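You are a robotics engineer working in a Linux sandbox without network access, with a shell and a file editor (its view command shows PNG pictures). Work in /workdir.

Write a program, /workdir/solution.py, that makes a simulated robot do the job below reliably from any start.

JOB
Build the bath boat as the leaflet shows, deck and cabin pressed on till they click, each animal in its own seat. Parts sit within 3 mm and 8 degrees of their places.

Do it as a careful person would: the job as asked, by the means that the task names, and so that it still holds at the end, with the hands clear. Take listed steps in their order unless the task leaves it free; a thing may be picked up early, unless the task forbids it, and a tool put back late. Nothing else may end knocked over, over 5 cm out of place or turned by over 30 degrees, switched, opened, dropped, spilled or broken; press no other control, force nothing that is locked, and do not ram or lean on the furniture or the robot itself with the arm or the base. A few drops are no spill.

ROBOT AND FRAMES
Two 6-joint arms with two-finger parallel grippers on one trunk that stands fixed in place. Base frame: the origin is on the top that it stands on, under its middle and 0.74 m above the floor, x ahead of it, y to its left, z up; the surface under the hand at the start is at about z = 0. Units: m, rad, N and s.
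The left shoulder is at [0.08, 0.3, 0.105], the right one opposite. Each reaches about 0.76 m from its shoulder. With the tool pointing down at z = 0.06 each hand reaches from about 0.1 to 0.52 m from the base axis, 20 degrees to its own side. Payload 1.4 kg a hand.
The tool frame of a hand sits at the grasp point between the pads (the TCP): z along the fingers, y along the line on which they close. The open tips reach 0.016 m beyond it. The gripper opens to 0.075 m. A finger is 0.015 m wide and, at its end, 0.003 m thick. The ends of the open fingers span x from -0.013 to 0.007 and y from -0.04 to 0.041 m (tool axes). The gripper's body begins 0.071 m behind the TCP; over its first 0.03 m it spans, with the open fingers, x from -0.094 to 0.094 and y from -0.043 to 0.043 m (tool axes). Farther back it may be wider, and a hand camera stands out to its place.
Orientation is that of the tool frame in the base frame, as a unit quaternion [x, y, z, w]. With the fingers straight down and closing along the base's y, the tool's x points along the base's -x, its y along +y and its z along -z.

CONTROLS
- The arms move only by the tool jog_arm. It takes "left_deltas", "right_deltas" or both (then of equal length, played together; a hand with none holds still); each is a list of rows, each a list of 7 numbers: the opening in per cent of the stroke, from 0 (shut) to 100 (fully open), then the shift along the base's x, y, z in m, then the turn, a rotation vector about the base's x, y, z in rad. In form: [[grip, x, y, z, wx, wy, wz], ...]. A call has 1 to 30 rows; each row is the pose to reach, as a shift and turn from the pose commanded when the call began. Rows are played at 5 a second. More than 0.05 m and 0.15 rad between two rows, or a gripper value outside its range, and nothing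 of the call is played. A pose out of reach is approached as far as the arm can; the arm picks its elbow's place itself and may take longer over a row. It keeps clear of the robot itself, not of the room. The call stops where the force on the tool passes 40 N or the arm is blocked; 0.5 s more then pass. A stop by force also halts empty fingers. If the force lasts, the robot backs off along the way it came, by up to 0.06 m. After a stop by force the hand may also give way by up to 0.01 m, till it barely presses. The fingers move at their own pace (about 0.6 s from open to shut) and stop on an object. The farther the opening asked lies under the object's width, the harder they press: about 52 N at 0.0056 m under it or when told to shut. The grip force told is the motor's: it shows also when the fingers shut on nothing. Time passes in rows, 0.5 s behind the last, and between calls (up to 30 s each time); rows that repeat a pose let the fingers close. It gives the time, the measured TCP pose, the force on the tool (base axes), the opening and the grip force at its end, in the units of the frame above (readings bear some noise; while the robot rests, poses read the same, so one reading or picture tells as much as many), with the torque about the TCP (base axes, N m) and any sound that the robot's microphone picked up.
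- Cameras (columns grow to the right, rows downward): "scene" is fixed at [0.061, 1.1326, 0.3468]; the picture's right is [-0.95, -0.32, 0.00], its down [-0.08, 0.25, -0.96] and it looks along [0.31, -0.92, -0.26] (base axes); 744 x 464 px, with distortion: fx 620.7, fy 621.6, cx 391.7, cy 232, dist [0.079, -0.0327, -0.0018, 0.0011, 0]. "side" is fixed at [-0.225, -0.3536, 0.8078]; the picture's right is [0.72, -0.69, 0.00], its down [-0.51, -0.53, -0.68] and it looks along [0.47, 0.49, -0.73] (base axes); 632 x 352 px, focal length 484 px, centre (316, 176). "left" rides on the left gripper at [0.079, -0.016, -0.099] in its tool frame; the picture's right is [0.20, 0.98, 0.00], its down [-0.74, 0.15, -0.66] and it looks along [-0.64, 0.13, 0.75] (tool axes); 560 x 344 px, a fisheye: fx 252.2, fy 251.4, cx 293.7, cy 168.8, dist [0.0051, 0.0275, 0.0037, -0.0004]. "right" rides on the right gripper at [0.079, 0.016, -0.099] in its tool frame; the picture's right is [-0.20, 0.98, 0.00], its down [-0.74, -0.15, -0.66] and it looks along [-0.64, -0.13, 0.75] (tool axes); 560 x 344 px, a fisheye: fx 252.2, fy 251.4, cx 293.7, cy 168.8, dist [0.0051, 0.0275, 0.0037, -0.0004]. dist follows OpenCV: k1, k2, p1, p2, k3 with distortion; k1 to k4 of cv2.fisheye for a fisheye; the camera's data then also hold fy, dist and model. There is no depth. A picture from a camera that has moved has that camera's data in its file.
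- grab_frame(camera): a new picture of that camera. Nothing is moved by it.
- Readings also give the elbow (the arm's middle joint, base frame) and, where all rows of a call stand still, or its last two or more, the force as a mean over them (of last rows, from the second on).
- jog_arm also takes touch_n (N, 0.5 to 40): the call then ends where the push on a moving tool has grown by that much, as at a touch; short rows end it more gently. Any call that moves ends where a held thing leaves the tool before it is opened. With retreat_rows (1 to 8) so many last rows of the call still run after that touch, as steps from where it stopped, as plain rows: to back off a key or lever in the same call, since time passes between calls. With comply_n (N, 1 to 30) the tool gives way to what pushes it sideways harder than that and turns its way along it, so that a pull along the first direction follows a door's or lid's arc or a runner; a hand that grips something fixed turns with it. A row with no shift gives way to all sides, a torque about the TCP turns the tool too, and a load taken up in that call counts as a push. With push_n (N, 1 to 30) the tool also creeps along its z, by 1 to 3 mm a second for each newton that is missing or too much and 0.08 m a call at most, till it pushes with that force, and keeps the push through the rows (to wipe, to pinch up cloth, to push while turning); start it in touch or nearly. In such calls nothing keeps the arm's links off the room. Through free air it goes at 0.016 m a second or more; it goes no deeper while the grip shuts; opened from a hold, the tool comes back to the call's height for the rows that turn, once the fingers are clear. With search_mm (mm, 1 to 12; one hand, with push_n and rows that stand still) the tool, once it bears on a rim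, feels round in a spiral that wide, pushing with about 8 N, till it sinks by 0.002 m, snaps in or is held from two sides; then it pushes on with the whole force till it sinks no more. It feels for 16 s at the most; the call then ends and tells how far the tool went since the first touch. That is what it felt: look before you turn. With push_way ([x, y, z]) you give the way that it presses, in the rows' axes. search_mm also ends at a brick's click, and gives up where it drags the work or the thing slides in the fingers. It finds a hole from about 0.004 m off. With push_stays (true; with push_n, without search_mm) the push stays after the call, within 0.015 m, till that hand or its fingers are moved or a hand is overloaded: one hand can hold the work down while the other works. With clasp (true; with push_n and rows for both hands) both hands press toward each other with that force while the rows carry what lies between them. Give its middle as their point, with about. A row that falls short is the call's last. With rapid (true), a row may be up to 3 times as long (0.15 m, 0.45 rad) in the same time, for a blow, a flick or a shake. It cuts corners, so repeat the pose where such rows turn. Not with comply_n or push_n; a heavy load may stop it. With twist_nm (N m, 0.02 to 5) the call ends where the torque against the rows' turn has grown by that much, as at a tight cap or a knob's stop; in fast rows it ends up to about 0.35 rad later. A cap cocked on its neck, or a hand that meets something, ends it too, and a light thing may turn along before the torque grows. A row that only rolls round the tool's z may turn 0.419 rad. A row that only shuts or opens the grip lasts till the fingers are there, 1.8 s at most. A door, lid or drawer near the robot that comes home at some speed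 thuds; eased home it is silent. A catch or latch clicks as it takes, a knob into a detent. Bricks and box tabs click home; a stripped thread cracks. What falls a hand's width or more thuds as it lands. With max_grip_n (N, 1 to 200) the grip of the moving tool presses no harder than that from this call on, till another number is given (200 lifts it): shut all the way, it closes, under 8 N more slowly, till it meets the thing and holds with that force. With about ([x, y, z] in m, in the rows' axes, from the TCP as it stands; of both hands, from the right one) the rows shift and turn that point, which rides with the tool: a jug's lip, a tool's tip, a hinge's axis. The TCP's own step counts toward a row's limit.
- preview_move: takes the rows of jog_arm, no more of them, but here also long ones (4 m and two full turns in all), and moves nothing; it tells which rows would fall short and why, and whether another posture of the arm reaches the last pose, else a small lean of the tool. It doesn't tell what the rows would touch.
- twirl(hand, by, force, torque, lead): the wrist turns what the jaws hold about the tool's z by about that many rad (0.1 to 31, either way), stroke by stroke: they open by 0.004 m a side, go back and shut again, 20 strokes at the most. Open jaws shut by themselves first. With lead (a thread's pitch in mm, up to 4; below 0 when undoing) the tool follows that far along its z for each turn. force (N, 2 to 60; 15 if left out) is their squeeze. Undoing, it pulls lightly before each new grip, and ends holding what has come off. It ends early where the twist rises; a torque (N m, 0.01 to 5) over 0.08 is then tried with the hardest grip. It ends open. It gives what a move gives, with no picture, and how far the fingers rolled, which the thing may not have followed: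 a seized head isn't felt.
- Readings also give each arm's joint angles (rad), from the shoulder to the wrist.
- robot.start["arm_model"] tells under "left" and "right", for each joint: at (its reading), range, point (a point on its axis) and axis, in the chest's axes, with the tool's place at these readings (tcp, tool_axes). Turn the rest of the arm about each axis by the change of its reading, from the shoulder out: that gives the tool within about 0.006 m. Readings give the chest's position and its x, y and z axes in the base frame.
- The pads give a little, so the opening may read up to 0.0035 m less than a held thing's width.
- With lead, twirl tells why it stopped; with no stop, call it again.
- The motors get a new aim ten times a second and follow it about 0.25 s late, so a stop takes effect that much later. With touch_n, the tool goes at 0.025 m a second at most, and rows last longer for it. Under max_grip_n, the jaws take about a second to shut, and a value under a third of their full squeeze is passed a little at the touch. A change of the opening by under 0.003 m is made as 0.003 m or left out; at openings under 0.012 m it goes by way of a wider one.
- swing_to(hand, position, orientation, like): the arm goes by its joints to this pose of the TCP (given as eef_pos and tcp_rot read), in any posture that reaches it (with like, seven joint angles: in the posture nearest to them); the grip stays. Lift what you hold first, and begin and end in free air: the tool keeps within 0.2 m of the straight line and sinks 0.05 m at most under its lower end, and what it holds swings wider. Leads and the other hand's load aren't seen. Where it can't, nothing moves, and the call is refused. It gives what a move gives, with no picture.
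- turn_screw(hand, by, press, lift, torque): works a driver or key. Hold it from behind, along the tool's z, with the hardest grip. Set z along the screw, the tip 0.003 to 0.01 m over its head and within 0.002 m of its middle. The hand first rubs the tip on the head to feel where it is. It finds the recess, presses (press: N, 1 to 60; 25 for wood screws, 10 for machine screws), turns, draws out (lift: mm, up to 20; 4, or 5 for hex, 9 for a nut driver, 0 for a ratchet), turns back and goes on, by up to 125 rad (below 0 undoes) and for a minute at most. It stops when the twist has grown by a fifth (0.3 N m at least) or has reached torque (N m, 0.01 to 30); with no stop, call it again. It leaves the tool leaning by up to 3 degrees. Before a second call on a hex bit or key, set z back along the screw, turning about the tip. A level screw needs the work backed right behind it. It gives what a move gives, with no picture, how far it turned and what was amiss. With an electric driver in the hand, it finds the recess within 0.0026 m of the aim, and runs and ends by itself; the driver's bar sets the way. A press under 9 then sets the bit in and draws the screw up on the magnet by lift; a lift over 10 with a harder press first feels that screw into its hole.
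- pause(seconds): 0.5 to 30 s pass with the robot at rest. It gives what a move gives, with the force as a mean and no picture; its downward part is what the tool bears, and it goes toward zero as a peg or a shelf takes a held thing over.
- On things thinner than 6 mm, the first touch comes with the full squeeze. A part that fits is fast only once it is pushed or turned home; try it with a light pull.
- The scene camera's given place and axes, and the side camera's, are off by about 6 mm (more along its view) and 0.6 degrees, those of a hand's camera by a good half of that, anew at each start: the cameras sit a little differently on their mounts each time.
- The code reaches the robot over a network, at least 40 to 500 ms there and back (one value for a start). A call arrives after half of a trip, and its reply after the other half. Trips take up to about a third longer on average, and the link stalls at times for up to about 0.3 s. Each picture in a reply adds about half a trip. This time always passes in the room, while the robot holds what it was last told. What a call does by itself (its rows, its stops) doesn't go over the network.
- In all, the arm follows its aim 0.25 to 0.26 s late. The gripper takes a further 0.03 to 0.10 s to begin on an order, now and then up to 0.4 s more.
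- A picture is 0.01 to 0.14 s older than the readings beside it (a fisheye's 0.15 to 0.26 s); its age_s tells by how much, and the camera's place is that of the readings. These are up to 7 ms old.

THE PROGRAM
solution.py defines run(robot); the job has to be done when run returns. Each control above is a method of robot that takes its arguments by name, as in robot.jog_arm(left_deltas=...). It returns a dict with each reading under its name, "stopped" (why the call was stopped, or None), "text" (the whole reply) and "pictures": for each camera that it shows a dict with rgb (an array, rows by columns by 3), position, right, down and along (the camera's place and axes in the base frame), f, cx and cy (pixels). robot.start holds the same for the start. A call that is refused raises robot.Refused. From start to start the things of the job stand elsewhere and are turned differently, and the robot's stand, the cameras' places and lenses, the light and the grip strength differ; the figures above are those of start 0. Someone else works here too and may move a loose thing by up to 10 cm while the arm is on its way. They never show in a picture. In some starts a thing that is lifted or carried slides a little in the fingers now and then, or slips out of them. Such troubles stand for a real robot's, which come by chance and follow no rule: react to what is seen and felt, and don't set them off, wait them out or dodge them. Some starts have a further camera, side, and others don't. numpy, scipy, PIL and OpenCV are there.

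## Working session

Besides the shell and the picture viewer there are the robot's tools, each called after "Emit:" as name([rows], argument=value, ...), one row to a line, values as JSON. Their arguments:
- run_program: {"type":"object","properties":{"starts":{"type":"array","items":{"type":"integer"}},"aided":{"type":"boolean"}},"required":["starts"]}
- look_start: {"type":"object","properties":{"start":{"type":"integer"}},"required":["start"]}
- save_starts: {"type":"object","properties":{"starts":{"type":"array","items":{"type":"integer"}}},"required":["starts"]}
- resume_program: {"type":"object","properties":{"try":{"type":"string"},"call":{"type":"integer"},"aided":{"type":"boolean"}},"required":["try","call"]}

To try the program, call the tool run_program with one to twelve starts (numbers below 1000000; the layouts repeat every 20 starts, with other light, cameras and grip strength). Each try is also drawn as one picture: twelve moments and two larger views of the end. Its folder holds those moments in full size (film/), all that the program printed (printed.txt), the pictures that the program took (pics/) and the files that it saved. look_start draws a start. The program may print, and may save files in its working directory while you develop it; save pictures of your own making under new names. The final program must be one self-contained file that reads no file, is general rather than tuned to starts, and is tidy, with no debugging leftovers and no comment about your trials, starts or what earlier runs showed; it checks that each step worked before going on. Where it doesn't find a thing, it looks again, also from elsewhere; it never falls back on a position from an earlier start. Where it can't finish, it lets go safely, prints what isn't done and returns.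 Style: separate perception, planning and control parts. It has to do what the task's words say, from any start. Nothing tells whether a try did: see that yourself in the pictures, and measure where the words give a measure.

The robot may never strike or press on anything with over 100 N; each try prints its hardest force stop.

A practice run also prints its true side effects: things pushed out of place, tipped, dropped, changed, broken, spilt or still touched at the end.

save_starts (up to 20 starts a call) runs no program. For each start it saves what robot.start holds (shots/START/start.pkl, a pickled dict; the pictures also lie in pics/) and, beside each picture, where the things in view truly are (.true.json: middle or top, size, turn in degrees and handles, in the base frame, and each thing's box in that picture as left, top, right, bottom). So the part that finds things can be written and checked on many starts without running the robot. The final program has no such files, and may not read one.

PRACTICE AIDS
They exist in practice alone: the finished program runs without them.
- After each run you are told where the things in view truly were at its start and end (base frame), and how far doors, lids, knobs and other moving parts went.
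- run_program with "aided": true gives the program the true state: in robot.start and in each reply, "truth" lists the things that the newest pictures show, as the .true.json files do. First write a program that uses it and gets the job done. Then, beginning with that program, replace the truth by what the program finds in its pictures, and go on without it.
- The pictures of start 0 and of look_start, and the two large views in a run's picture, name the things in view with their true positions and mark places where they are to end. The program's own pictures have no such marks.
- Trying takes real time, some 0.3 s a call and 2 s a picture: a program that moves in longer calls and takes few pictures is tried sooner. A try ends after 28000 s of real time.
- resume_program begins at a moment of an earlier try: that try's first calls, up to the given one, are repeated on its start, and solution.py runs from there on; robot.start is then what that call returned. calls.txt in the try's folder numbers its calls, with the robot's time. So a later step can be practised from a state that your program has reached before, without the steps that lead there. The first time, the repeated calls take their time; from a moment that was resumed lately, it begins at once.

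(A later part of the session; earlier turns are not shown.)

Emit:
run_program(starts=[346,347,348,349,350,351])

```text
start 346: the program ran to its end; ended at 997 s after 500 calls; force stops 0; side effects: none; picture: runs/069_start346/film.png
truly, at the start (base frame, m): boat hull middle [0.388, 0.095, 0.02], turned -132.0 degrees; ballast weight middle [0.379, -0.083, 0.008], turned 61.0 degrees; paddle wheel middle [0.576, 0.277, 0.022], turned -117.0 degrees; wheel hood middle [0.168, -0.061, 0.008], turned 144.0 degrees; cabin roof middle [0.58, 0.43, 0.012], turned -65.0 degrees; boat funnel middle [0.361, -0.161, 0.017], turned -152.0 degrees; boat funnel middle [0.254, -0.244, 0.017], turned -51.0 degrees; flag mast middle [0.461, -0.009, 0.034], turned 168.0 degrees; toy lifebuoy middle [0.282, -0.1, 0.005], turned 58.0 degrees; toy lion middle [0.292, 0.137, 0.026], turned 68.0 degrees; toy giraffe middle [0.319, -0.246, 0.035], turned -78.0 degrees; toy fox middle [0.401, -0.282, 0.027], turned 40.0 degrees; boat deck middle [0.613, 0.138, 0.013], turned -135.0 degrees; boat cabin middle [0.136, 0.133, 0.017], turned 173.0 degrees; boat leaflet middle [0.591, -0.121, 0.133], turned -137.0 degrees
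truly, at the end (base frame, m): boat hull middle [0.331, 0.321, 0.02], turned 136.0 degrees; ballast weight middle [0.323, 0.328, 0.012], turned 136.0 degrees; paddle wheel middle [0.408, 0.246, 0.03], turned 136.0 degrees; wheel hood middle [0.408, 0.247, 0.053], turned -44.0 degrees; cabin roof middle [0.358, 0.295, 0.085], turned -44.0 degrees; boat funnel middle [0.374, 0.28, 0.102], turned -105.0 degrees; boat funnel middle [0.343, 0.311, 0.102], turned 20.0 degrees; flag mast middle [0.364, 0.29, 0.119], turned 136.0 degrees; toy lifebuoy middle [0.254, 0.394, 0.05], turned -179.0 degrees; toy lion middle [0.285, 0.366, 0.071], turned 136.0 degrees; toy giraffe middle [0.298, 0.323, 0.08], turned 137.0 degrees; toy fox middle [0.328, 0.354, 0.072], turned 133.0 degrees; boat deck middle [0.331, 0.321, 0.048], turned 136.0 degrees; boat cabin middle [0.358, 0.295, 0.062], turned 136.0 degrees; boat leaflet middle [0.591, -0.121, 0.133], turned -137.0 degrees
At the lifebuoy: the lifebuoy isn't seen where it was.
The boat is built.

start 347: the program ran to its end; ended at 1203 s after 590 calls; force stops 0; side effects: none; picture: runs/069_start347/film.png
truly, at the start (base frame, m): boat hull middle [0.382, 0.068, 0.02], turned -136.0 degrees; ballast weight middle [0.401, -0.045, 0.008], turned -52.0 degrees; paddle wheel middle [0.249, 0.118, 0.022], turned 145.0 degrees; wheel hood middle [0.324, -0.141, 0.008], turned -139.0 degrees; cabin roof middle [0.586, 0.373, 0.012], turned -179.0 degrees; boat funnel middle [0.088, 0.025, 0.017], turned -87.0 degrees; boat funnel middle [0.498, 0.184, 0.017], turned 159.0 degrees; flag mast middle [0.153, -0.11, 0.034], turned -50.0 degrees; toy lifebuoy middle [0.487, 0.323, 0.005], turned 135.0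 degrees; toy lion middle [0.212, -0.068, 0.026], turned -69.0 degrees; toy giraffe middle [0.143, 0.225, 0.035], turned -152.0 degrees; toy fox middle [0.08, -0.039, 0.027], turned -71.0 degrees; boat deck middle [0.558, 0.065, 0.013], turned -139.0 degrees; boat cabin middle [-0.078, -0.114, 0.017], turned -170.0 degrees; boat leaflet middle [0.603, -0.135, 0.133], turned -136.0 degrees
truly, at the end (base frame, m): boat hull middle [0.345, 0.256, 0.02], turned -59.0 degrees; ballast weight middle [0.351, 0.246, 0.012], turned -59.0 degrees; paddle wheel middle [0.29, 0.347, 0.03], turned 121.0 degrees; wheel hood middle [0.29, 0.348, 0.053], turned -59.0 degrees; cabin roof middle [0.325, 0.288, 0.085], turned 120.0 degrees; boat funnel middle [0.337, 0.269, 0.102], turned 59.0 degrees; boat funnel middle [0.314, 0.307, 0.102], turned -173.0 degrees; flag mast middle [0.321, 0.295, 0.119], turned -59.0 degrees; toy lifebuoy middle [0.399, 0.164, 0.05], turned 105.0 degrees; toy lion middle [0.377, 0.201, 0.071], turned -59.0 degrees; toy giraffe middle [0.375, 0.246, 0.08], turned -60.0 degrees; toy fox middle [0.339, 0.224, 0.072], turned -60.0 degrees; boat deck middle [0.345, 0.256, 0.048], turned -59.0 degrees; boat cabin middle [0.325, 0.289, 0.062], turned 120.0 degrees
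At the lion: the lion doesn't sit right.
The boat is built.

start 348: the program ran to its end; ended at 1061 s after 486 calls; force stops 0; side effects: none; picture: runs/069_start348/film.png
truly, at the start (base frame, m): boat hull middle [0.373, 0.135, 0.02], turned -135.0 degrees; ballast weight middle [0.277, -0.081, 0.008], turned -34.0 degrees; paddle wheel middle [0.303, 0.392, 0.022], turned -130.0 degrees; wheel hood middle [0.207, 0.147, 0.008], turned 43.0 degrees; cabin roof middle [0.739, 0.322, 0.012], turned -93.0 degrees; boat funnel middle [0.201, 0.281, 0.017], turned 58.0 degrees; boat funnel middle [0.235, -0.175, 0.017], turned -70.0 degrees; flag mast middle [0.291, 0.208, 0.034], turned 174.0 degrees; toy lifebuoy middle [0.237, -0.004, 0.005], turned 135.0 degrees; toy lion middle [0.058, -0.076, 0.026], turned 105.0 degrees; toy giraffe middle [0.186, 0.058, 0.035], turned -28.0 degrees; toy fox middle [0.172, -0.019, 0.027], turned -146.0 degrees; boat deck middle [0.456, 0.453, 0.013], turned 134.0 degrees; boat cabin middle [0.059, 0.09, 0.017], turned 119.0 degrees; boat leaflet middle [0.595, -0.021, 0.133], turned -142.0 degrees
truly, at the end (base frame, m): boat hull middle [0.372, 0.135, 0.02], turned -135.0 degrees; ballast weight middle [0.365, 0.127, 0.012], turned 45.0 degrees; paddle wheel middle [0.449, 0.21, 0.03], turned -135.0 degrees; wheel hood middle [0.448, 0.21, 0.053], turned 45.0 degrees; cabin roof middle [0.4, 0.162, 0.085], turned -135.0 degrees; boat funnel middle [0.384, 0.146, 0.102], turned -2.0 degrees; boat funnel middle [0.415, 0.177, 0.102], turned -12.0 degrees; flag mast middle [0.406, 0.167, 0.119], turned -138.0 degrees; toy lifebuoy middle [0.297, 0.06, 0.05], turned 150.0 degrees; toy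 lion middle [0.327, 0.09, 0.071], turned -136.0 degrees; toy giraffe middle [0.37, 0.103, 0.08], turned -140.0 degrees; toy fox middle [0.34, 0.133, 0.072], turned -134.0 degrees; boat deck middle [0.373, 0.135, 0.048], turned -135.0 degrees; boat cabin middle [0.4, 0.162, 0.062], turned -135.0 degrees; boat leaflet middle [0.595, -0.021, 0.133], turned -142.0 degrees
At the lion: the right arm fell short.
At the giraffe: the giraffe doesn't sit right.
The boat is built.

start 349: the program ran to its end; ended at 1541 s after 757 calls; force stops 0; side effects: none; picture: runs/069_start349/film.png
truly, at the start (base frame, m): boat hull middle [0.49, -0.066, 0.02], turned -180.0 degrees; ballast weight middle [0.143, -0.241, 0.008], turned -133.0 degrees; paddle wheel middle [0.695, -0.039, 0.022], turned 100.0 degrees; wheel hood middle [0.26, -0.183, 0.008], turned -90.0 degrees; cabin roof middle [0.729, 0.129, 0.012], turned -20.0 degrees; boat funnel middle [0.424, -0.194, 0.017], turned 170.0 degrees; boat funnel middle [0.346, -0.207, 0.017], turned 43.0 degrees; flag mast middle [0.43, 0.085, 0.034], turned 118.0 degrees; toy lifebuoy middle [0.525, 0.023, 0.005], turned 24.0 degrees; toy lion middle [0.375, 0.132, 0.026], turned 147.0 degrees; toy giraffe middle [0.006, -0.136, 0.035], turned 111.0 degrees; toy fox middle [0.217, 0.1, 0.027], turned 58.0 degrees; boat deck middle [0.682, -0.19, 0.013], turned 179.0 degrees; boat cabin middle [0.263, -0.018, 0.017], turned -158.0 degrees; boat leaflet middle [0.453, -0.363, 0.133], turned -179.0 degrees
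truly, at the end (base frame, m): boat hull middle [0.299, 0.164, 0.02], turned 88.0 degrees; ballast weight middle [0.3, 0.175, 0.012], turned 88.0 degrees; paddle wheel middle [0.296, 0.056, 0.03], turned 88.0 degrees; wheel hood middle [0.295, 0.057, 0.053], turned -92.0 degrees; cabin roof middle [0.297, 0.126, 0.085], turned -92.0 degrees; boat funnel middle [0.298, 0.148, 0.102], turned -135.0 degrees; boat funnel middle [0.296, 0.104, 0.102], turned 98.0 degrees; flag mast middle [0.296, 0.118, 0.119], turned 86.0 degrees; toy lifebuoy middle [0.303, 0.271, 0.05], turned -60.0 degrees; toy lion middle [0.301, 0.228, 0.071], turned 88.0 degrees; toy giraffe middle [0.278, 0.19, 0.08], turned 87.0 degrees; toy fox middle [0.322, 0.188, 0.072], turned 84.0 degrees; boat deck middle [0.299, 0.164, 0.048], turned 88.0 degrees; boat cabin middle [0.297, 0.126, 0.062], turned -92.0 degrees; boat leaflet middle [0.453, -0.363, 0.133], turned -179.0 degrees
At the hull: the hull has slipped out.
At the hull: the hull isn't seen where it was.
At the hull: the hull isn't seen where it was.
At the wheel: the wheel isn't seen where it was.
At the roof: the roof isn't seen where it was.
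At the lifebuoy: the lifebuoy has slipped out.
At the lifebuoy: the fingers don't get to the lifebuoy.
At the giraffe: the left arm finds no way.
At the giraffe: the left arm finds no way.
At the fox: the fox doesn't sit right.
At the fox: the fox lies otherwise than planned for.
The boat is built.

start 350: the program ran to its end; ended at 1127 s after 508 calls; force stops 0; side effects: none; picture: runs/069_start350/film.png
truly, at the start (base frame, m): boat hull middle [0.293, -0.279, 0.02], turned -3.0 degrees; ballast weight middle [0.31, -0.722, 0.008], turned -179.0 degrees; paddle wheel middle [0.359, -0.16, 0.022], turned 138.0 degrees; wheel hood middle [0.499, -0.576, 0.008], turned 101.0 degrees; cabin roof middle [0.245, 0.178, 0.012], turned -173.0 degrees; boat funnel middle [0.224, -0.509, 0.017], turned 41.0 degrees; boat funnel middle [0.352, -0.578, 0.017], turned -11.0 degrees; flag mast middle [0.474, -0.646, 0.034], turned -174.0 degrees; toy lifebuoy middle [0.389, -0.375, 0.005], turned 121.0 degrees; toy lion middle [0.239, -0.64, 0.026], turned -33.0 degrees; toy giraffe middle [0.375, -0.688, 0.035], turned 125.0 degrees; toy fox middle [0.234, -0.461, 0.027], turned -38.0 degrees; boat deck middle [0.369, 0.042, 0.013], turned -9.0 degrees; boat cabin middle [0.395, -0.515, 0.017], turned -100.0 degrees
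truly, at the end (base frame, m): boat hull middle [0.189, -0.052, 0.02], turned -60.0 degrees; ballast weight middle [0.195, -0.061, 0.012], turned -60.0 degrees; paddle wheel middle [0.135, 0.04, 0.03], turned -59.0 degrees; wheel hood middle [0.135, 0.04, 0.053], turned 120.0 degrees; cabin roof middle [0.17, -0.019, 0.085], turned 120.0 degrees; boat funnel middle [0.158, 0.0, 0.102], turned 170.0 degrees; boat funnel middle [0.181, -0.037, 0.102], turned 93.0 degrees; flag mast middle [0.166, -0.011, 0.119], turned -61.0 degrees; toy lifebuoy middle [0.242, -0.144, 0.05], turned 165.0 degrees; toy lion middle [0.221, -0.106, 0.071], turned -60.0 degrees; toy giraffe middle [0.22, -0.061, 0.08], turned -60.0 degrees; toy fox middle [0.183, -0.084, 0.072], turned -59.0 degrees; boat deck middle [0.189, -0.052, 0.048], turned -60.0 degrees; boat cabin middle [0.17, -0.019, 0.062], turned 120.0 degrees
At the mast: the mast doesn't sit right.
The boat is built.

start 351: the program ran to its end; ended at 1160 s after 615 calls; force stops 0; side effects: none; picture: runs/069_start351/film.png
truly, at the start (base frame, m): boat hull middle [0.358, 0.367, 0.02], turned -47.0 degrees; ballast weight middle [0.174, -0.111, 0.008], turned -130.0 degrees; paddle wheel middle [0.639, 0.414, 0.022], turned 57.0 degrees; wheel hood middle [0.153, -0.225, 0.008], turned -142.0 degrees; cabin roof middle [0.514, 0.485, 0.012], turned -46.0 degrees; boat funnel middle [0.371, -0.174, 0.017], turned -35.0 degrees; boat funnel middle [0.379, 0.171, 0.017], turned 106.0 degrees; flag mast middle [0.442, -0.281, 0.034], turned 117.0 degrees; toy lifebuoy middle [0.222, 0.274, 0.005], turned 116.0 degrees; toy lion middle [0.228, -0.07, 0.026], turned 39.0 degrees; toy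 giraffe middle [0.025, -0.172, 0.035], turned 131.0 degrees; toy fox middle [0.316, -0.113, 0.027], turned -162.0 degrees; boat deck middle [0.534, 0.164, 0.013], turned -139.0 degrees; boat cabin middle [0.323, 0.114, 0.017], turned 170.0 degrees; boat leaflet middle [0.605, -0.027, 0.133], turned -135.0 degrees
truly, at the end (base frame, m): boat hull middle [0.396, 0.371, 0.02], turned -15.0 degrees; ballast weight middle [0.406, 0.368, 0.012], turned -14.0 degrees; paddle wheel middle [0.292, 0.397, 0.03], turned 166.0 degrees; wheel hood middle [0.292, 0.397, 0.053], turned -15.0 degrees; cabin roof middle [0.359, 0.38, 0.085], turned -15.0 degrees; boat funnel middle [0.338, 0.385, 0.102], turned -5.0 degrees; boat funnel middle [0.38, 0.375, 0.102], turned 135.0 degrees; flag mast middle [0.351, 0.382, 0.119], turned -15.0 degrees; toy lifebuoy middle [0.499, 0.345, 0.05], turned 91.0 degrees; toy lion middle [0.458, 0.355, 0.071], turned -12.0 degrees; toy giraffe middle [0.425, 0.386, 0.08], turned -12.0 degrees; toy fox middle [0.415, 0.344, 0.072], turned -10.0 degrees; boat deck middle [0.396, 0.371, 0.048], turned -14.0 degrees; boat cabin middle [0.359, 0.38, 0.062], turned 166.0 degrees
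At the wheel: the wheel isn't seen where it was.
At the wheel: the wheel isn't seen where it was.
At the wheel: the wheel isn't seen where it was.
At the giraffe: the giraffe lies otherwise than planned for.
At the giraffe: the right arm fell short.
The boat is built.
```

```bash
cd /workdir/dev; python3 judge.py <<'E'
346: boat hull middle [0.331, 0.321, 0.02], turned 136.0 degrees; ballast weight middle [0.323, 0.328, 0.012], turned 136.0 degrees; paddle wheel middle [0.408, 0.246, 0.03], turned 136.0 degrees; wheel hood middle [0.408, 0.247, 0.053], turned -44.0 degrees; cabin roof middle [0.358, 0.295, 0.085], turned -44.0 degrees; boat funnel middle [0.374, 0.28, 0.102], turned -105.0 degrees; boat funnel middle [0.343, 0.311, 0.102], turned 20.0 degrees; flag mast middle [0.364, 0.29, 0.119], turned 136.0 degrees; toy lifebuoy middle [0.254, 0.394, 0.05], turned -179.0 degrees; toy lion middle [0.285, 0.366, 0.071], turned 136.0 degrees; toy giraffe middle [0.298, 0.323, 0.08], turned 137.0 degrees; toy fox middle [0.328, 0.354, 0.072], turned 133.0 degrees; boat deck middle [0.331, 0.321, 0.048], turned 136.0 degrees; boat cabin middle [0.358, 0.295, 0.062], turned 136.0 degrees
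347: boat hull middle [0.345, 0.256, 0.02], turned -59.0 degrees; ballast weight middle [0.351, 0.246, 0.012], turned -59.0 degrees; paddle wheel middle [0.29, 0.347, 0.03], turned 121.0 degrees; wheel hood middle [0.29, 0.348, 0.053], turned -59.0 degrees; cabin roof middle [0.325, 0.288, 0.085], turned 120.0 degrees; boat funnel middle [0.337, 0.269, 0.102], turned 59.0 degrees; boat funnel middle [0.314, 0.307, 0.102], turned -173.0 degrees; flag mast middle [0.321, 0.295, 0.119], turned -59.0 degrees; toy lifebuoy middle [0.399, 0.164, 0.05], turned 105.0 degrees; toy lion middle [0.377, 0.201, 0.071], turned -59.0 degrees; toy giraffe middle [0.375, 0.246, 0.08], turned -60.0 degrees; toy fox middle [0.339, 0.224, 0.072], turned -60.0 degrees; boat deck middle [0.345, 0.256, 0.048], turned -59.0 degrees; boat cabin middle [0.325, 0.289, 0.062], turned 120.0 degrees
348: boat hull middle [0.372, 0.135, 0.02], turned -135.0 degrees; ballast weight middle [0.365, 0.127, 0.012], turned 45.0 degrees; paddle wheel middle [0.449, 0.21, 0.03], turned -135.0 degrees; wheel hood middle [0.448, 0.21, 0.053], turned 45.0 degrees; cabin roof middle [0.4, 0.162, 0.085], turned -135.0 degrees; boat funnel middle [0.384, 0.146, 0.102], turned -2.0 degrees; boat funnel middle [0.415, 0.177, 0.102], turned -12.0 degrees; flag mast middle [0.406, 0.167, 0.119], turned -138.0 degrees; toy lifebuoy middle [0.297, 0.06, 0.05], turned 150.0 degrees; toy lion middle [0.327, 0.09, 0.071], turned -136.0 degrees; toy giraffe middle [0.37, 0.103, 0.08], turned -140.0 degrees; toy fox middle [0.34, 0.133, 0.072], turned -134.0 degrees; boat deck middle [0.373, 0.135, 0.048], turned -135.0 degrees; boat cabin middle [0.4, 0.162, 0.062], turned -135.0 degrees
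349: boat hull middle [0.299, 0.164, 0.02], turned 88.0 degrees; ballast weight middle [0.3, 0.175, 0.012], turned 88.0 degrees; paddle wheel middle [0.296, 0.056, 0.03], turned 88.0 degrees; wheel hood middle [0.295, 0.057, 0.053], turned -92.0 degrees; cabin roof middle [0.297, 0.126, 0.085], turned -92.0 degrees; boat funnel middle [0.298, 0.148, 0.102], turned -135.0 degrees; boat funnel middle [0.296, 0.104, 0.102], turned 98.0 degrees; flag mast middle [0.296, 0.118, 0.119], turned 86.0 degrees; toy lifebuoy middle [0.303, 0.271, 0.05], turned -60.0 degrees; toy lion middle [0.301, 0.228, 0.071], turned 88.0 degrees; toy giraffe middle [0.278, 0.19, 0.08], turned 87.0 degrees; toy fox middle [0.322, 0.188, 0.072], turned 84.0 degrees; boat deck middle [0.299, 0.164, 0.048], turned 88.0 degrees; boat cabin middle [0.297, 0.126, 0.062], turned -92.0 degrees
350: boat hull middle [0.189, -0.052, 0.02], turned -60.0 degrees; ballast weight middle [0.195, -0.061, 0.012], turned -60.0 degrees; paddle wheel middle [0.135, 0.04, 0.03], turned -59.0 degrees; wheel hood middle [0.135, 0.04, 0.053], turned 120.0 degrees; cabin roof middle [0.17, -0.019, 0.085], turned 120.0 degrees; boat funnel middle [0.158, 0.0, 0.102], turned 170.0 degrees; boat funnel middle [0.181, -0.037, 0.102], turned 93.0 degrees; flag mast middle [0.166, -0.011, 0.119], turned -61.0 degrees; toy lifebuoy middle [0.242, -0.144, 0.05], turned 165.0 degrees; toy lion middle [0.221, -0.106, 0.071], turned -60.0 degrees; toy giraffe middle [0.22, -0.061, 0.08], turned -60.0 degrees; toy fox middle [0.183, -0.084, 0.072], turned -59.0 degrees; boat deck middle [0.189, -0.052, 0.048], turned -60.0 degrees; boat cabin middle [0.17, -0.019, 0.062], turned 120.0 degrees
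351: boat hull middle [0.396, 0.371, 0.02], turned -15.0 degrees; ballast weight middle [0.406, 0.368, 0.012], turned -14.0 degrees; paddle wheel middle [0.292, 0.397, 0.03], turned 166.0 degrees; wheel hood middle [0.292, 0.397, 0.053], turned -15.0 degrees; cabin roof middle [0.359, 0.38, 0.085], turned -15.0 degrees; boat funnel middle [0.338, 0.385, 0.102], turned -5.0 degrees; boat funnel middle [0.38, 0.375, 0.102], turned 135.0 degrees; flag mast middle [0.351, 0.382, 0.119], turned -15.0 degrees; toy lifebuoy middle [0.499, 0.345, 0.05], turned 91.0 degrees; toy lion middle [0.458, 0.355, 0.071], turned -12.0 degrees; toy giraffe middle [0.425, 0.386, 0.08], turned -12.0 degrees; toy fox middle [0.415, 0.344, 0.072], turned -10.0 degrees; boat deck middle [0.396, 0.371, 0.048], turned -14.0 degrees; boat cabin middle [0.359, 0.38, 0.062], turned 166.0 degrees
E
```

```text
346 n=13 missing set() worst 1.4 mm (flag mast), 3 deg (toy fox)
347 n=13 missing set() worst 1.7 mm (ballast weight), 1 deg (cabin roof)
348 n=13 missing set() worst 1.4 mm (flag mast), 5 deg (toy giraffe)
349 n=13 missing set() worst 1.5 mm (flag mast), 4 deg (toy fox)
350 n=13 missing set() worst 1.5 mm (toy giraffe), 1 deg (paddle wheel)
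351 n=13 missing set() worst 1.8 mm (paddle wheel), 5 deg (toy fox)
```

View /workdir/runs/069_start349/film.png

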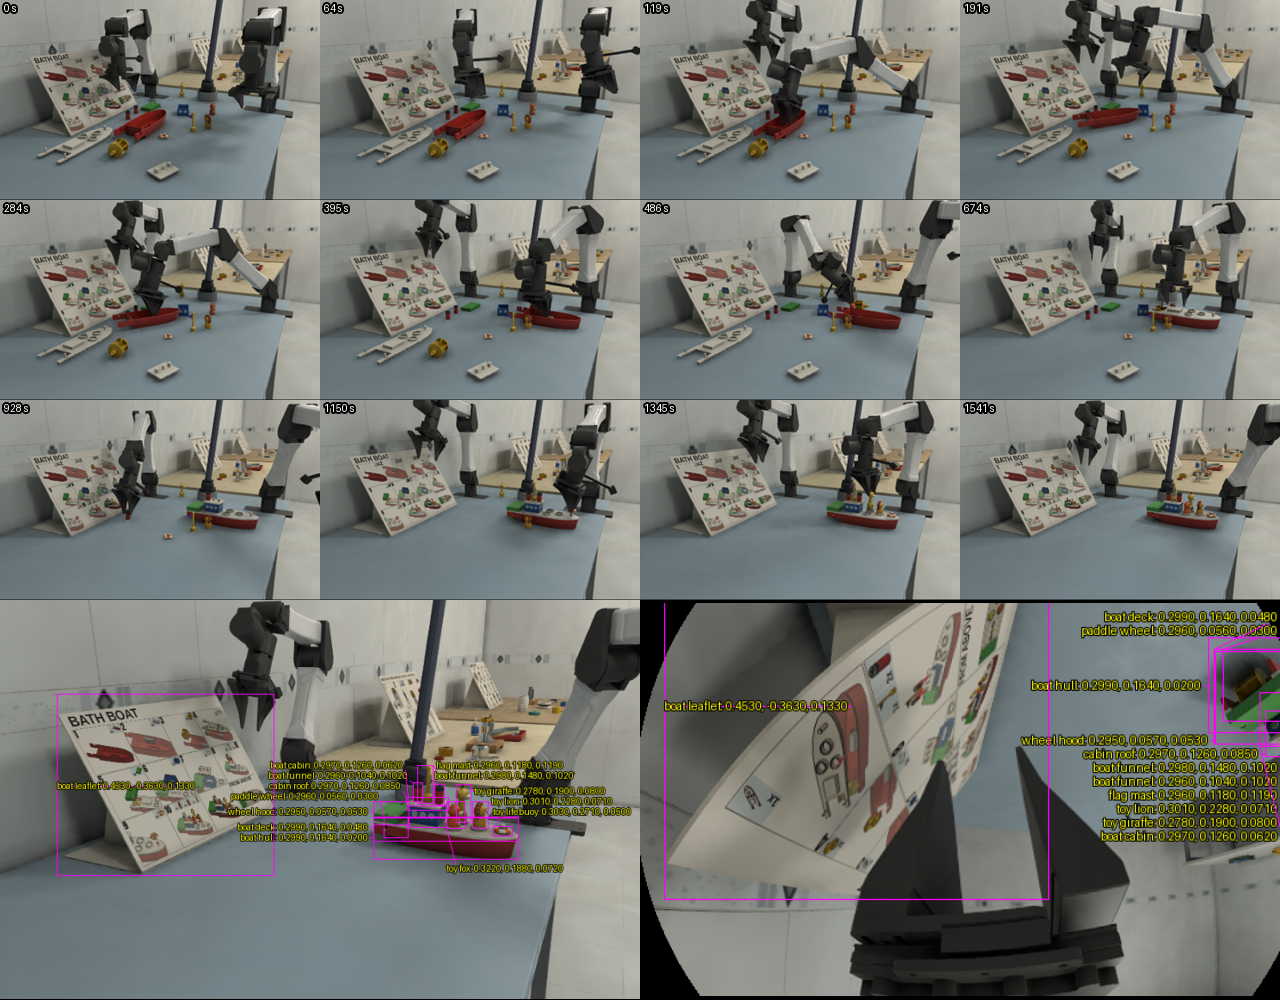

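Emit:
run_program(starts=[352,353,354,355,356,357])

```text
start 352: the program ran to its end; ended at 1340 s after 580 calls; force stops 0; side effects: none; picture: runs/070_start352/film.png
truly, at the start (base frame, m): boat hull middle [0.436, 0.134, 0.02], turned -139.0 degrees; ballast weight middle [0.268, 0.007, 0.008], turned -16.0 degrees; paddle wheel middle [0.445, 0.423, 0.022], turned -164.0 degrees; wheel hood middle [0.268, -0.169, 0.008], turned -57.0 degrees; cabin roof middle [0.589, 0.525, 0.012], turned 151.0 degrees; boat funnel middle [0.196, 0.082, 0.017], turned -178.0 degrees; boat funnel middle [0.307, 0.121, 0.017], turned 164.0 degrees; flag mast middle [0.269, 0.234, 0.034], turned -125.0 degrees; toy lifebuoy middle [0.4, 0.294, 0.005], turned 132.0 degrees; toy lion middle [0.326, -0.314, 0.026], turned -170.0 degrees; toy giraffe middle [0.344, 0.25, 0.035], turned 27.0 degrees; toy fox middle [0.104, 0.18, 0.027], turned -81.0 degrees; boat deck middle [0.616, 0.15, 0.013], turned -135.0 degrees; boat cabin middle [0.417, -0.054, 0.017], turned -17.0 degrees; boat leaflet middle [0.57, -0.163, 0.133], turned -136.0 degrees
truly, at the end (base frame, m): boat hull middle [0.437, 0.134, 0.02], turned -139.0 degrees; paddle wheel middle [0.518, 0.205, 0.03], turned -139.0 degrees; wheel hood middle [0.518, 0.205, 0.053], turned 42.0 degrees; cabin roof middle [0.466, 0.16, 0.085], turned 41.0 degrees; boat funnel middle [0.482, 0.175, 0.102], turned -142.0 degrees; boat funnel middle [0.45, 0.146, 0.102], turned -176.0 degrees; flag mast middle [0.472, 0.165, 0.119], turned -141.0 degrees; toy lifebuoy middle [0.358, 0.064, 0.05], turned 101.0 degrees; toy lion middle [0.39, 0.092, 0.071], turned -140.0 degrees; toy giraffe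 middle [0.434, 0.102, 0.08], turned -140.0 degrees; toy fox middle [0.405, 0.134, 0.072], turned -140.0 degrees; boat deck middle [0.438, 0.134, 0.048], turned -139.0 degrees; boat cabin middle [0.466, 0.16, 0.062], turned 41.0 degrees
At the deck: the deck isn't seen where it was.
At the mast: the mast doesn't sit right.
At the giraffe: the giraffe doesn't sit right.
The boat is built.

start 353: the program ran to its end; ended at 948 s after 434 calls; force stops 0; side effects: none; picture: runs/070_start353/film.png
truly, at the start (base frame, m): boat hull middle [0.366, 0.29, 0.02], turned -90.0 degrees; ballast weight middle [0.283, 0.324, 0.008], turned -125.0 degrees; paddle wheel middle [0.316, 0.517, 0.022], turned -106.0 degrees; wheel hood middle [0.276, -0.201, 0.008], turned -27.0 degrees; cabin roof middle [0.292, 0.636, 0.012], turned 140.0 degrees; boat funnel middle [0.447, 0.079, 0.017], turned -169.0 degrees; boat funnel middle [0.428, 0.124, 0.017], turned 81.0 degrees; flag mast middle [0.464, 0.195, 0.034], turned -58.0 degrees; toy lifebuoy middle [0.22, 0.401, 0.005], turned -35.0 degrees; toy lion middle [0.498, -0.014, 0.026], turned 169.0 degrees; toy giraffe middle [0.202, 0.058, 0.035], turned 45.0 degrees; toy fox middle [0.302, 0.124, 0.027], turned 39.0 degrees; boat deck middle [0.477, 0.473, 0.013], turned -89.0 degrees; boat cabin middle [0.331, 0.052, 0.017], turned 99.0 degrees; boat leaflet middle [0.664, 0.271, 0.133], turned -88.0 degrees
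truly, at the end (base frame, m): boat hull middle [0.351, 0.245, 0.02], turned 31.0 degrees; ballast weight middle [0.36, 0.251, 0.012], turned -149.0 degrees; paddle wheel middle [0.26, 0.19, 0.03], turned -149.0 degrees; wheel hood middle [0.258, 0.19, 0.053], turned 31.0 degrees; cabin roof middle [0.318, 0.225, 0.085], turned 31.0 degrees; boat funnel middle [0.336, 0.237, 0.102], turned -153.0 degrees; boat funnel middle [0.298, 0.214, 0.102], turned 79.0 degrees; flag mast middle [0.311, 0.221, 0.119], turned 31.0 degrees; toy lifebuoy middle [0.442, 0.3, 0.05], turned -44.0 degrees; toy lion middle [0.406, 0.278, 0.071], turned 28.0 degrees; toy giraffe middle [0.36, 0.276, 0.08], turned 31.0 degrees; toy fox middle [0.383, 0.24, 0.072], turned 32.0 degrees; boat deck middle [0.351, 0.245, 0.048], turned 31.0 degrees; boat cabin middle [0.318, 0.226, 0.062], turned -149.0 degrees
The boat is built.

start 354: the program ran to its end; ended at 974 s after 475 calls; force stops 0; side effects: none; picture: runs/070_start354/film.png
truly, at the start (base frame, m): boat hull middle [0.324, 0.267, 0.02], turned -81.0 degrees; ballast weight middle [0.447, 0.206, 0.008], turned 38.0 degrees; paddle wheel middle [0.276, 0.71, 0.022], turned -63.0 degrees; wheel hood middle [0.314, -0.056, 0.008], turned -119.0 degrees; cabin roof middle [0.168, 0.532, 0.012], turned 4.0 degrees; boat funnel middle [0.215, 0.174, 0.017], turned 62.0 degrees; boat funnel middle [0.604, 0.014, 0.017], turned -3.0 degrees; flag mast middle [0.207, -0.122, 0.034], turned 22.0 degrees; toy lifebuoy middle [0.284, 0.078, 0.005], turned -27.0 degrees; toy lion middle [0.434, 0.314, 0.026], turned -104.0 degrees; toy giraffe middle [0.46, 0.033, 0.035], turned -162.0 degrees; toy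 fox middle [0.406, 0.074, 0.027], turned -26.0 degrees; boat deck middle [0.372, 0.535, 0.013], turned -24.0 degrees; boat cabin middle [0.496, -0.1, 0.017], turned -77.0 degrees; boat leaflet middle [0.654, 0.26, 0.133], turned -94.0 degrees
truly, at the end (base frame, m): boat hull middle [0.318, 0.332, 0.02], turned -104.0 degrees; ballast weight middle [0.315, 0.322, 0.012], turned 76.0 degrees; paddle wheel middle [0.343, 0.436, 0.03], turned -104.0 degrees; wheel hood middle [0.343, 0.437, 0.053], turned -104.0 degrees; cabin roof middle [0.327, 0.369, 0.085], turned 76.0 degrees; boat funnel middle [0.322, 0.348, 0.102], turned 113.0 degrees; boat funnel middle [0.333, 0.391, 0.102], turned -5.0 degrees; flag mast middle [0.329, 0.377, 0.119], turned -104.0 degrees; toy lifebuoy middle [0.293, 0.229, 0.05], turned 1.0 degrees; toy lion middle [0.304, 0.27, 0.071], turned -104.0 degrees; toy giraffe middle [0.333, 0.303, 0.08], turned -104.0 degrees; toy fox middle [0.292, 0.313, 0.072], turned -108.0 degrees; boat deck middle [0.318, 0.333, 0.048], turned -104.0 degrees; boat cabin middle [0.327, 0.37, 0.062], turned 76.0 degrees
The boat is built.

start 355: the program ran to its end; ended at 1242 s after 622 calls; force stops 0; side effects: none; picture: runs/070_start355/film.png
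truly, at the start (base frame, m): boat hull middle [0.236, 0.209, 0.02], turned -100.0 degrees; ballast weight middle [0.326, -0.224, 0.008], turned 139.0 degrees; paddle wheel middle [0.094, 0.127, 0.022], turned 31.0 degrees; wheel hood middle [0.406, -0.042, 0.008], turned -97.0 degrees; cabin roof middle [0.232, 0.541, 0.012], turned 49.0 degrees; boat funnel middle [0.338, 0.188, 0.017], turned -129.0 degrees; boat funnel middle [0.449, 0.223, 0.017], turned 97.0 degrees; flag mast middle [0.371, -0.345, 0.034], turned -11.0 degrees; toy lifebuoy middle [0.118, 0.454, 0.005], turned 115.0 degrees; toy lion middle [0.242, -0.158, 0.026], turned 98.0 degrees; toy giraffe middle [0.204, 0.016, 0.035], turned 124.0 degrees; toy fox middle [0.103, -0.061, 0.027], turned -67.0 degrees; boat deck middle [0.484, 0.513, 0.013], turned -172.0 degrees; boat cabin middle [0.526, -0.265, 0.017], turned 40.0 degrees; boat leaflet middle [0.618, 0.114, 0.133], turned -89.0 degrees
truly, at the end (base frame, m): boat hull middle [0.319, 0.37, 0.02], turned 135.0 degrees; ballast weight middle [0.312, 0.377, 0.012], turned 135.0 degrees; paddle wheel middle [0.395, 0.293, 0.03], turned -45.0 degrees; wheel hood middle [0.395, 0.295, 0.053], turned -45.0 degrees; cabin roof middle [0.346, 0.342, 0.085], turned -46.0 degrees; boat funnel middle [0.331, 0.358, 0.102], turned -90.0 degrees; boat funnel middle [0.362, 0.326, 0.102], turned 116.0 degrees; flag mast middle [0.352, 0.336, 0.119], turned 131.0 degrees; toy lifebuoy middle [0.244, 0.445, 0.05], turned 45.0 degrees; toy lion middle [0.274, 0.415, 0.071], turned 135.0 degrees; toy giraffe middle [0.288, 0.372, 0.08], turned 134.0 degrees; toy fox middle [0.318, 0.402, 0.072], turned 137.0 degrees; boat deck middle [0.319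, 0.37, 0.048], turned 135.0 degrees; boat cabin middle [0.346, 0.343, 0.062], turned 134.0 degrees
At the hull: the hull isn't seen where it was.
At the hull: the hull isn't seen where it was.
At the hull: the hull isn't seen where it was.
At the mast: the mast doesn't sit right.
At the mast: the mast lies otherwise than planned for.
The boat is built.

start 356: the program ran to its end; ended at 1162 s after 551 calls; force stops 0; side effects: none; picture: runs/070_start356/film.png
truly, at the start (base frame, m): boat hull middle [0.287, 0.316, 0.02], turned 129.0 degrees; ballast weight middle [0.215, 0.167, 0.008], turned 166.0 degrees; paddle wheel middle [0.505, 0.381, 0.022], turned -24.0 degrees; wheel hood middle [0.146, -0.149, 0.008], turned -58.0 degrees; cabin roof middle [0.663, 0.585, 0.012], turned 95.0 degrees; boat funnel middle [0.238, -0.015, 0.017], turned -32.0 degrees; boat funnel middle [0.348, -0.283, 0.017], turned -27.0 degrees; flag mast middle [0.036, -0.094, 0.034], turned 33.0 degrees; toy lifebuoy middle [0.573, 0.332, 0.005], turned 13.0 degrees; toy lion middle [0.43, 0.052, 0.026], turned 106.0 degrees; toy giraffe middle [0.314, 0.053, 0.035], turned 58.0 degrees; toy fox middle [0.162, 0.231, 0.027], turned 142.0 degrees; boat deck middle [0.589, 0.186, 0.013], turned -140.0 degrees; boat cabin middle [0.334, -0.086, 0.017], turned 152.0 degrees; boat leaflet middle [0.597, -0.046, 0.133], turned -135.0 degrees
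truly, at the end (base frame, m): boat hull middle [0.354, 0.395, 0.02], turned 75.0 degrees; ballast weight middle [0.357, 0.406, 0.012], turned -105.0 degrees; paddle wheel middle [0.326, 0.292, 0.03], turned 75.0 degrees; wheel hood middle [0.326, 0.292, 0.053], turned 75.0 degrees; cabin roof middle [0.344, 0.358, 0.085], turned 75.0 degrees; boat funnel middle [0.349, 0.38, 0.102], turned 10.0 degrees; boat funnel middle [0.338, 0.337, 0.102], turned 128.0 degrees; flag mast middle [0.341, 0.351, 0.119], turned 75.0 degrees; toy lifebuoy middle [0.381, 0.498, 0.05], turned 90.0 degrees; toy lion middle [0.37, 0.457, 0.071], turned 75.0 degrees; toy giraffe middle [0.339, 0.424, 0.08], turned 75.0 degrees; toy fox middle [0.381, 0.413, 0.072], turned 76.0 degrees; boat deck middle [0.354, 0.395, 0.048], turned 75.0 degrees; boat cabin middle [0.344, 0.358, 0.062], turned -105.0 degrees
The boat is built.

start 357: the program ran to its end; ended at 1366 s after 677 calls; force stops 0; side effects: none; picture: runs/070_start357/film.png
truly, at the start (base frame, m): boat hull middle [0.429, 0.123, 0.02], turned -135.0 degrees; ballast weight middle [0.105, -0.195, 0.008], turned -145.0 degrees; paddle wheel middle [0.456, -0.011, 0.022], turned 92.0 degrees; wheel hood middle [0.271, 0.131, 0.008], turned 168.0 degrees; cabin roof middle [0.567, 0.309, 0.012], turned 52.0 degrees; boat funnel middle [0.211, -0.145, 0.017], turned 64.0 degrees; boat funnel middle [0.263, -0.166, 0.017], turned 89.0 degrees; flag mast middle [0.417, 0.231, 0.034], turned -63.0 degrees; toy lifebuoy middle [0.378, 0.31, 0.005], turned -131.0 degrees; toy lion middle [0.066, -0.074, 0.026], turned 134.0 degrees; toy giraffe middle [0.161, -0.084, 0.035], turned 44.0 degrees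; toy fox middle [0.408, -0.095, 0.027], turned -78.0 degrees; boat deck middle [0.658, 0.17, 0.013], turned -133.0 degrees; boat cabin middle [0.343, -0.138, 0.017], turned 62.0 degrees; boat leaflet middle [0.612, -0.106, 0.133], turned -135.0 degrees
truly, at the end (base frame, m): boat hull middle [0.214, 0.031, 0.02], turned -30.0 degrees; ballast weight middle [0.223, 0.026, 0.012], turned 150.0 degrees; paddle wheel middle [0.122, 0.084, 0.03], turned 150.0 degrees; wheel hood middle [0.122, 0.085, 0.053], turned 150.0 degrees; cabin roof middle [0.181, 0.051, 0.085], turned -30.0 degrees; boat funnel middle [0.2, 0.04, 0.102], turned 78.0 degrees; boat funnel middle [0.162, 0.062, 0.102], turned 122.0 degrees; flag mast middle [0.174, 0.055, 0.119], turned -30.0 degrees; toy lifebuoy middle [0.306, -0.022, 0.05], turned -136.0 degrees; toy lion middle [0.269, -0.001, 0.071], turned -31.0 degrees; toy giraffe middle [0.246, 0.037, 0.08], turned -32.0 degrees; toy fox middle [0.224, 0.0, 0.072], turned -32.0 degrees; boat deck middle [0.214, 0.031, 0.048], turned -30.0 degrees; boat cabin middle [0.181, 0.05, 0.062], turned -30.0 degrees
At the ballast: the ballast has slipped out.
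At the ballast: the ballast isn't seen where it was.
At the ballast: the ballast isn't seen where it was.
The boat is built.
```

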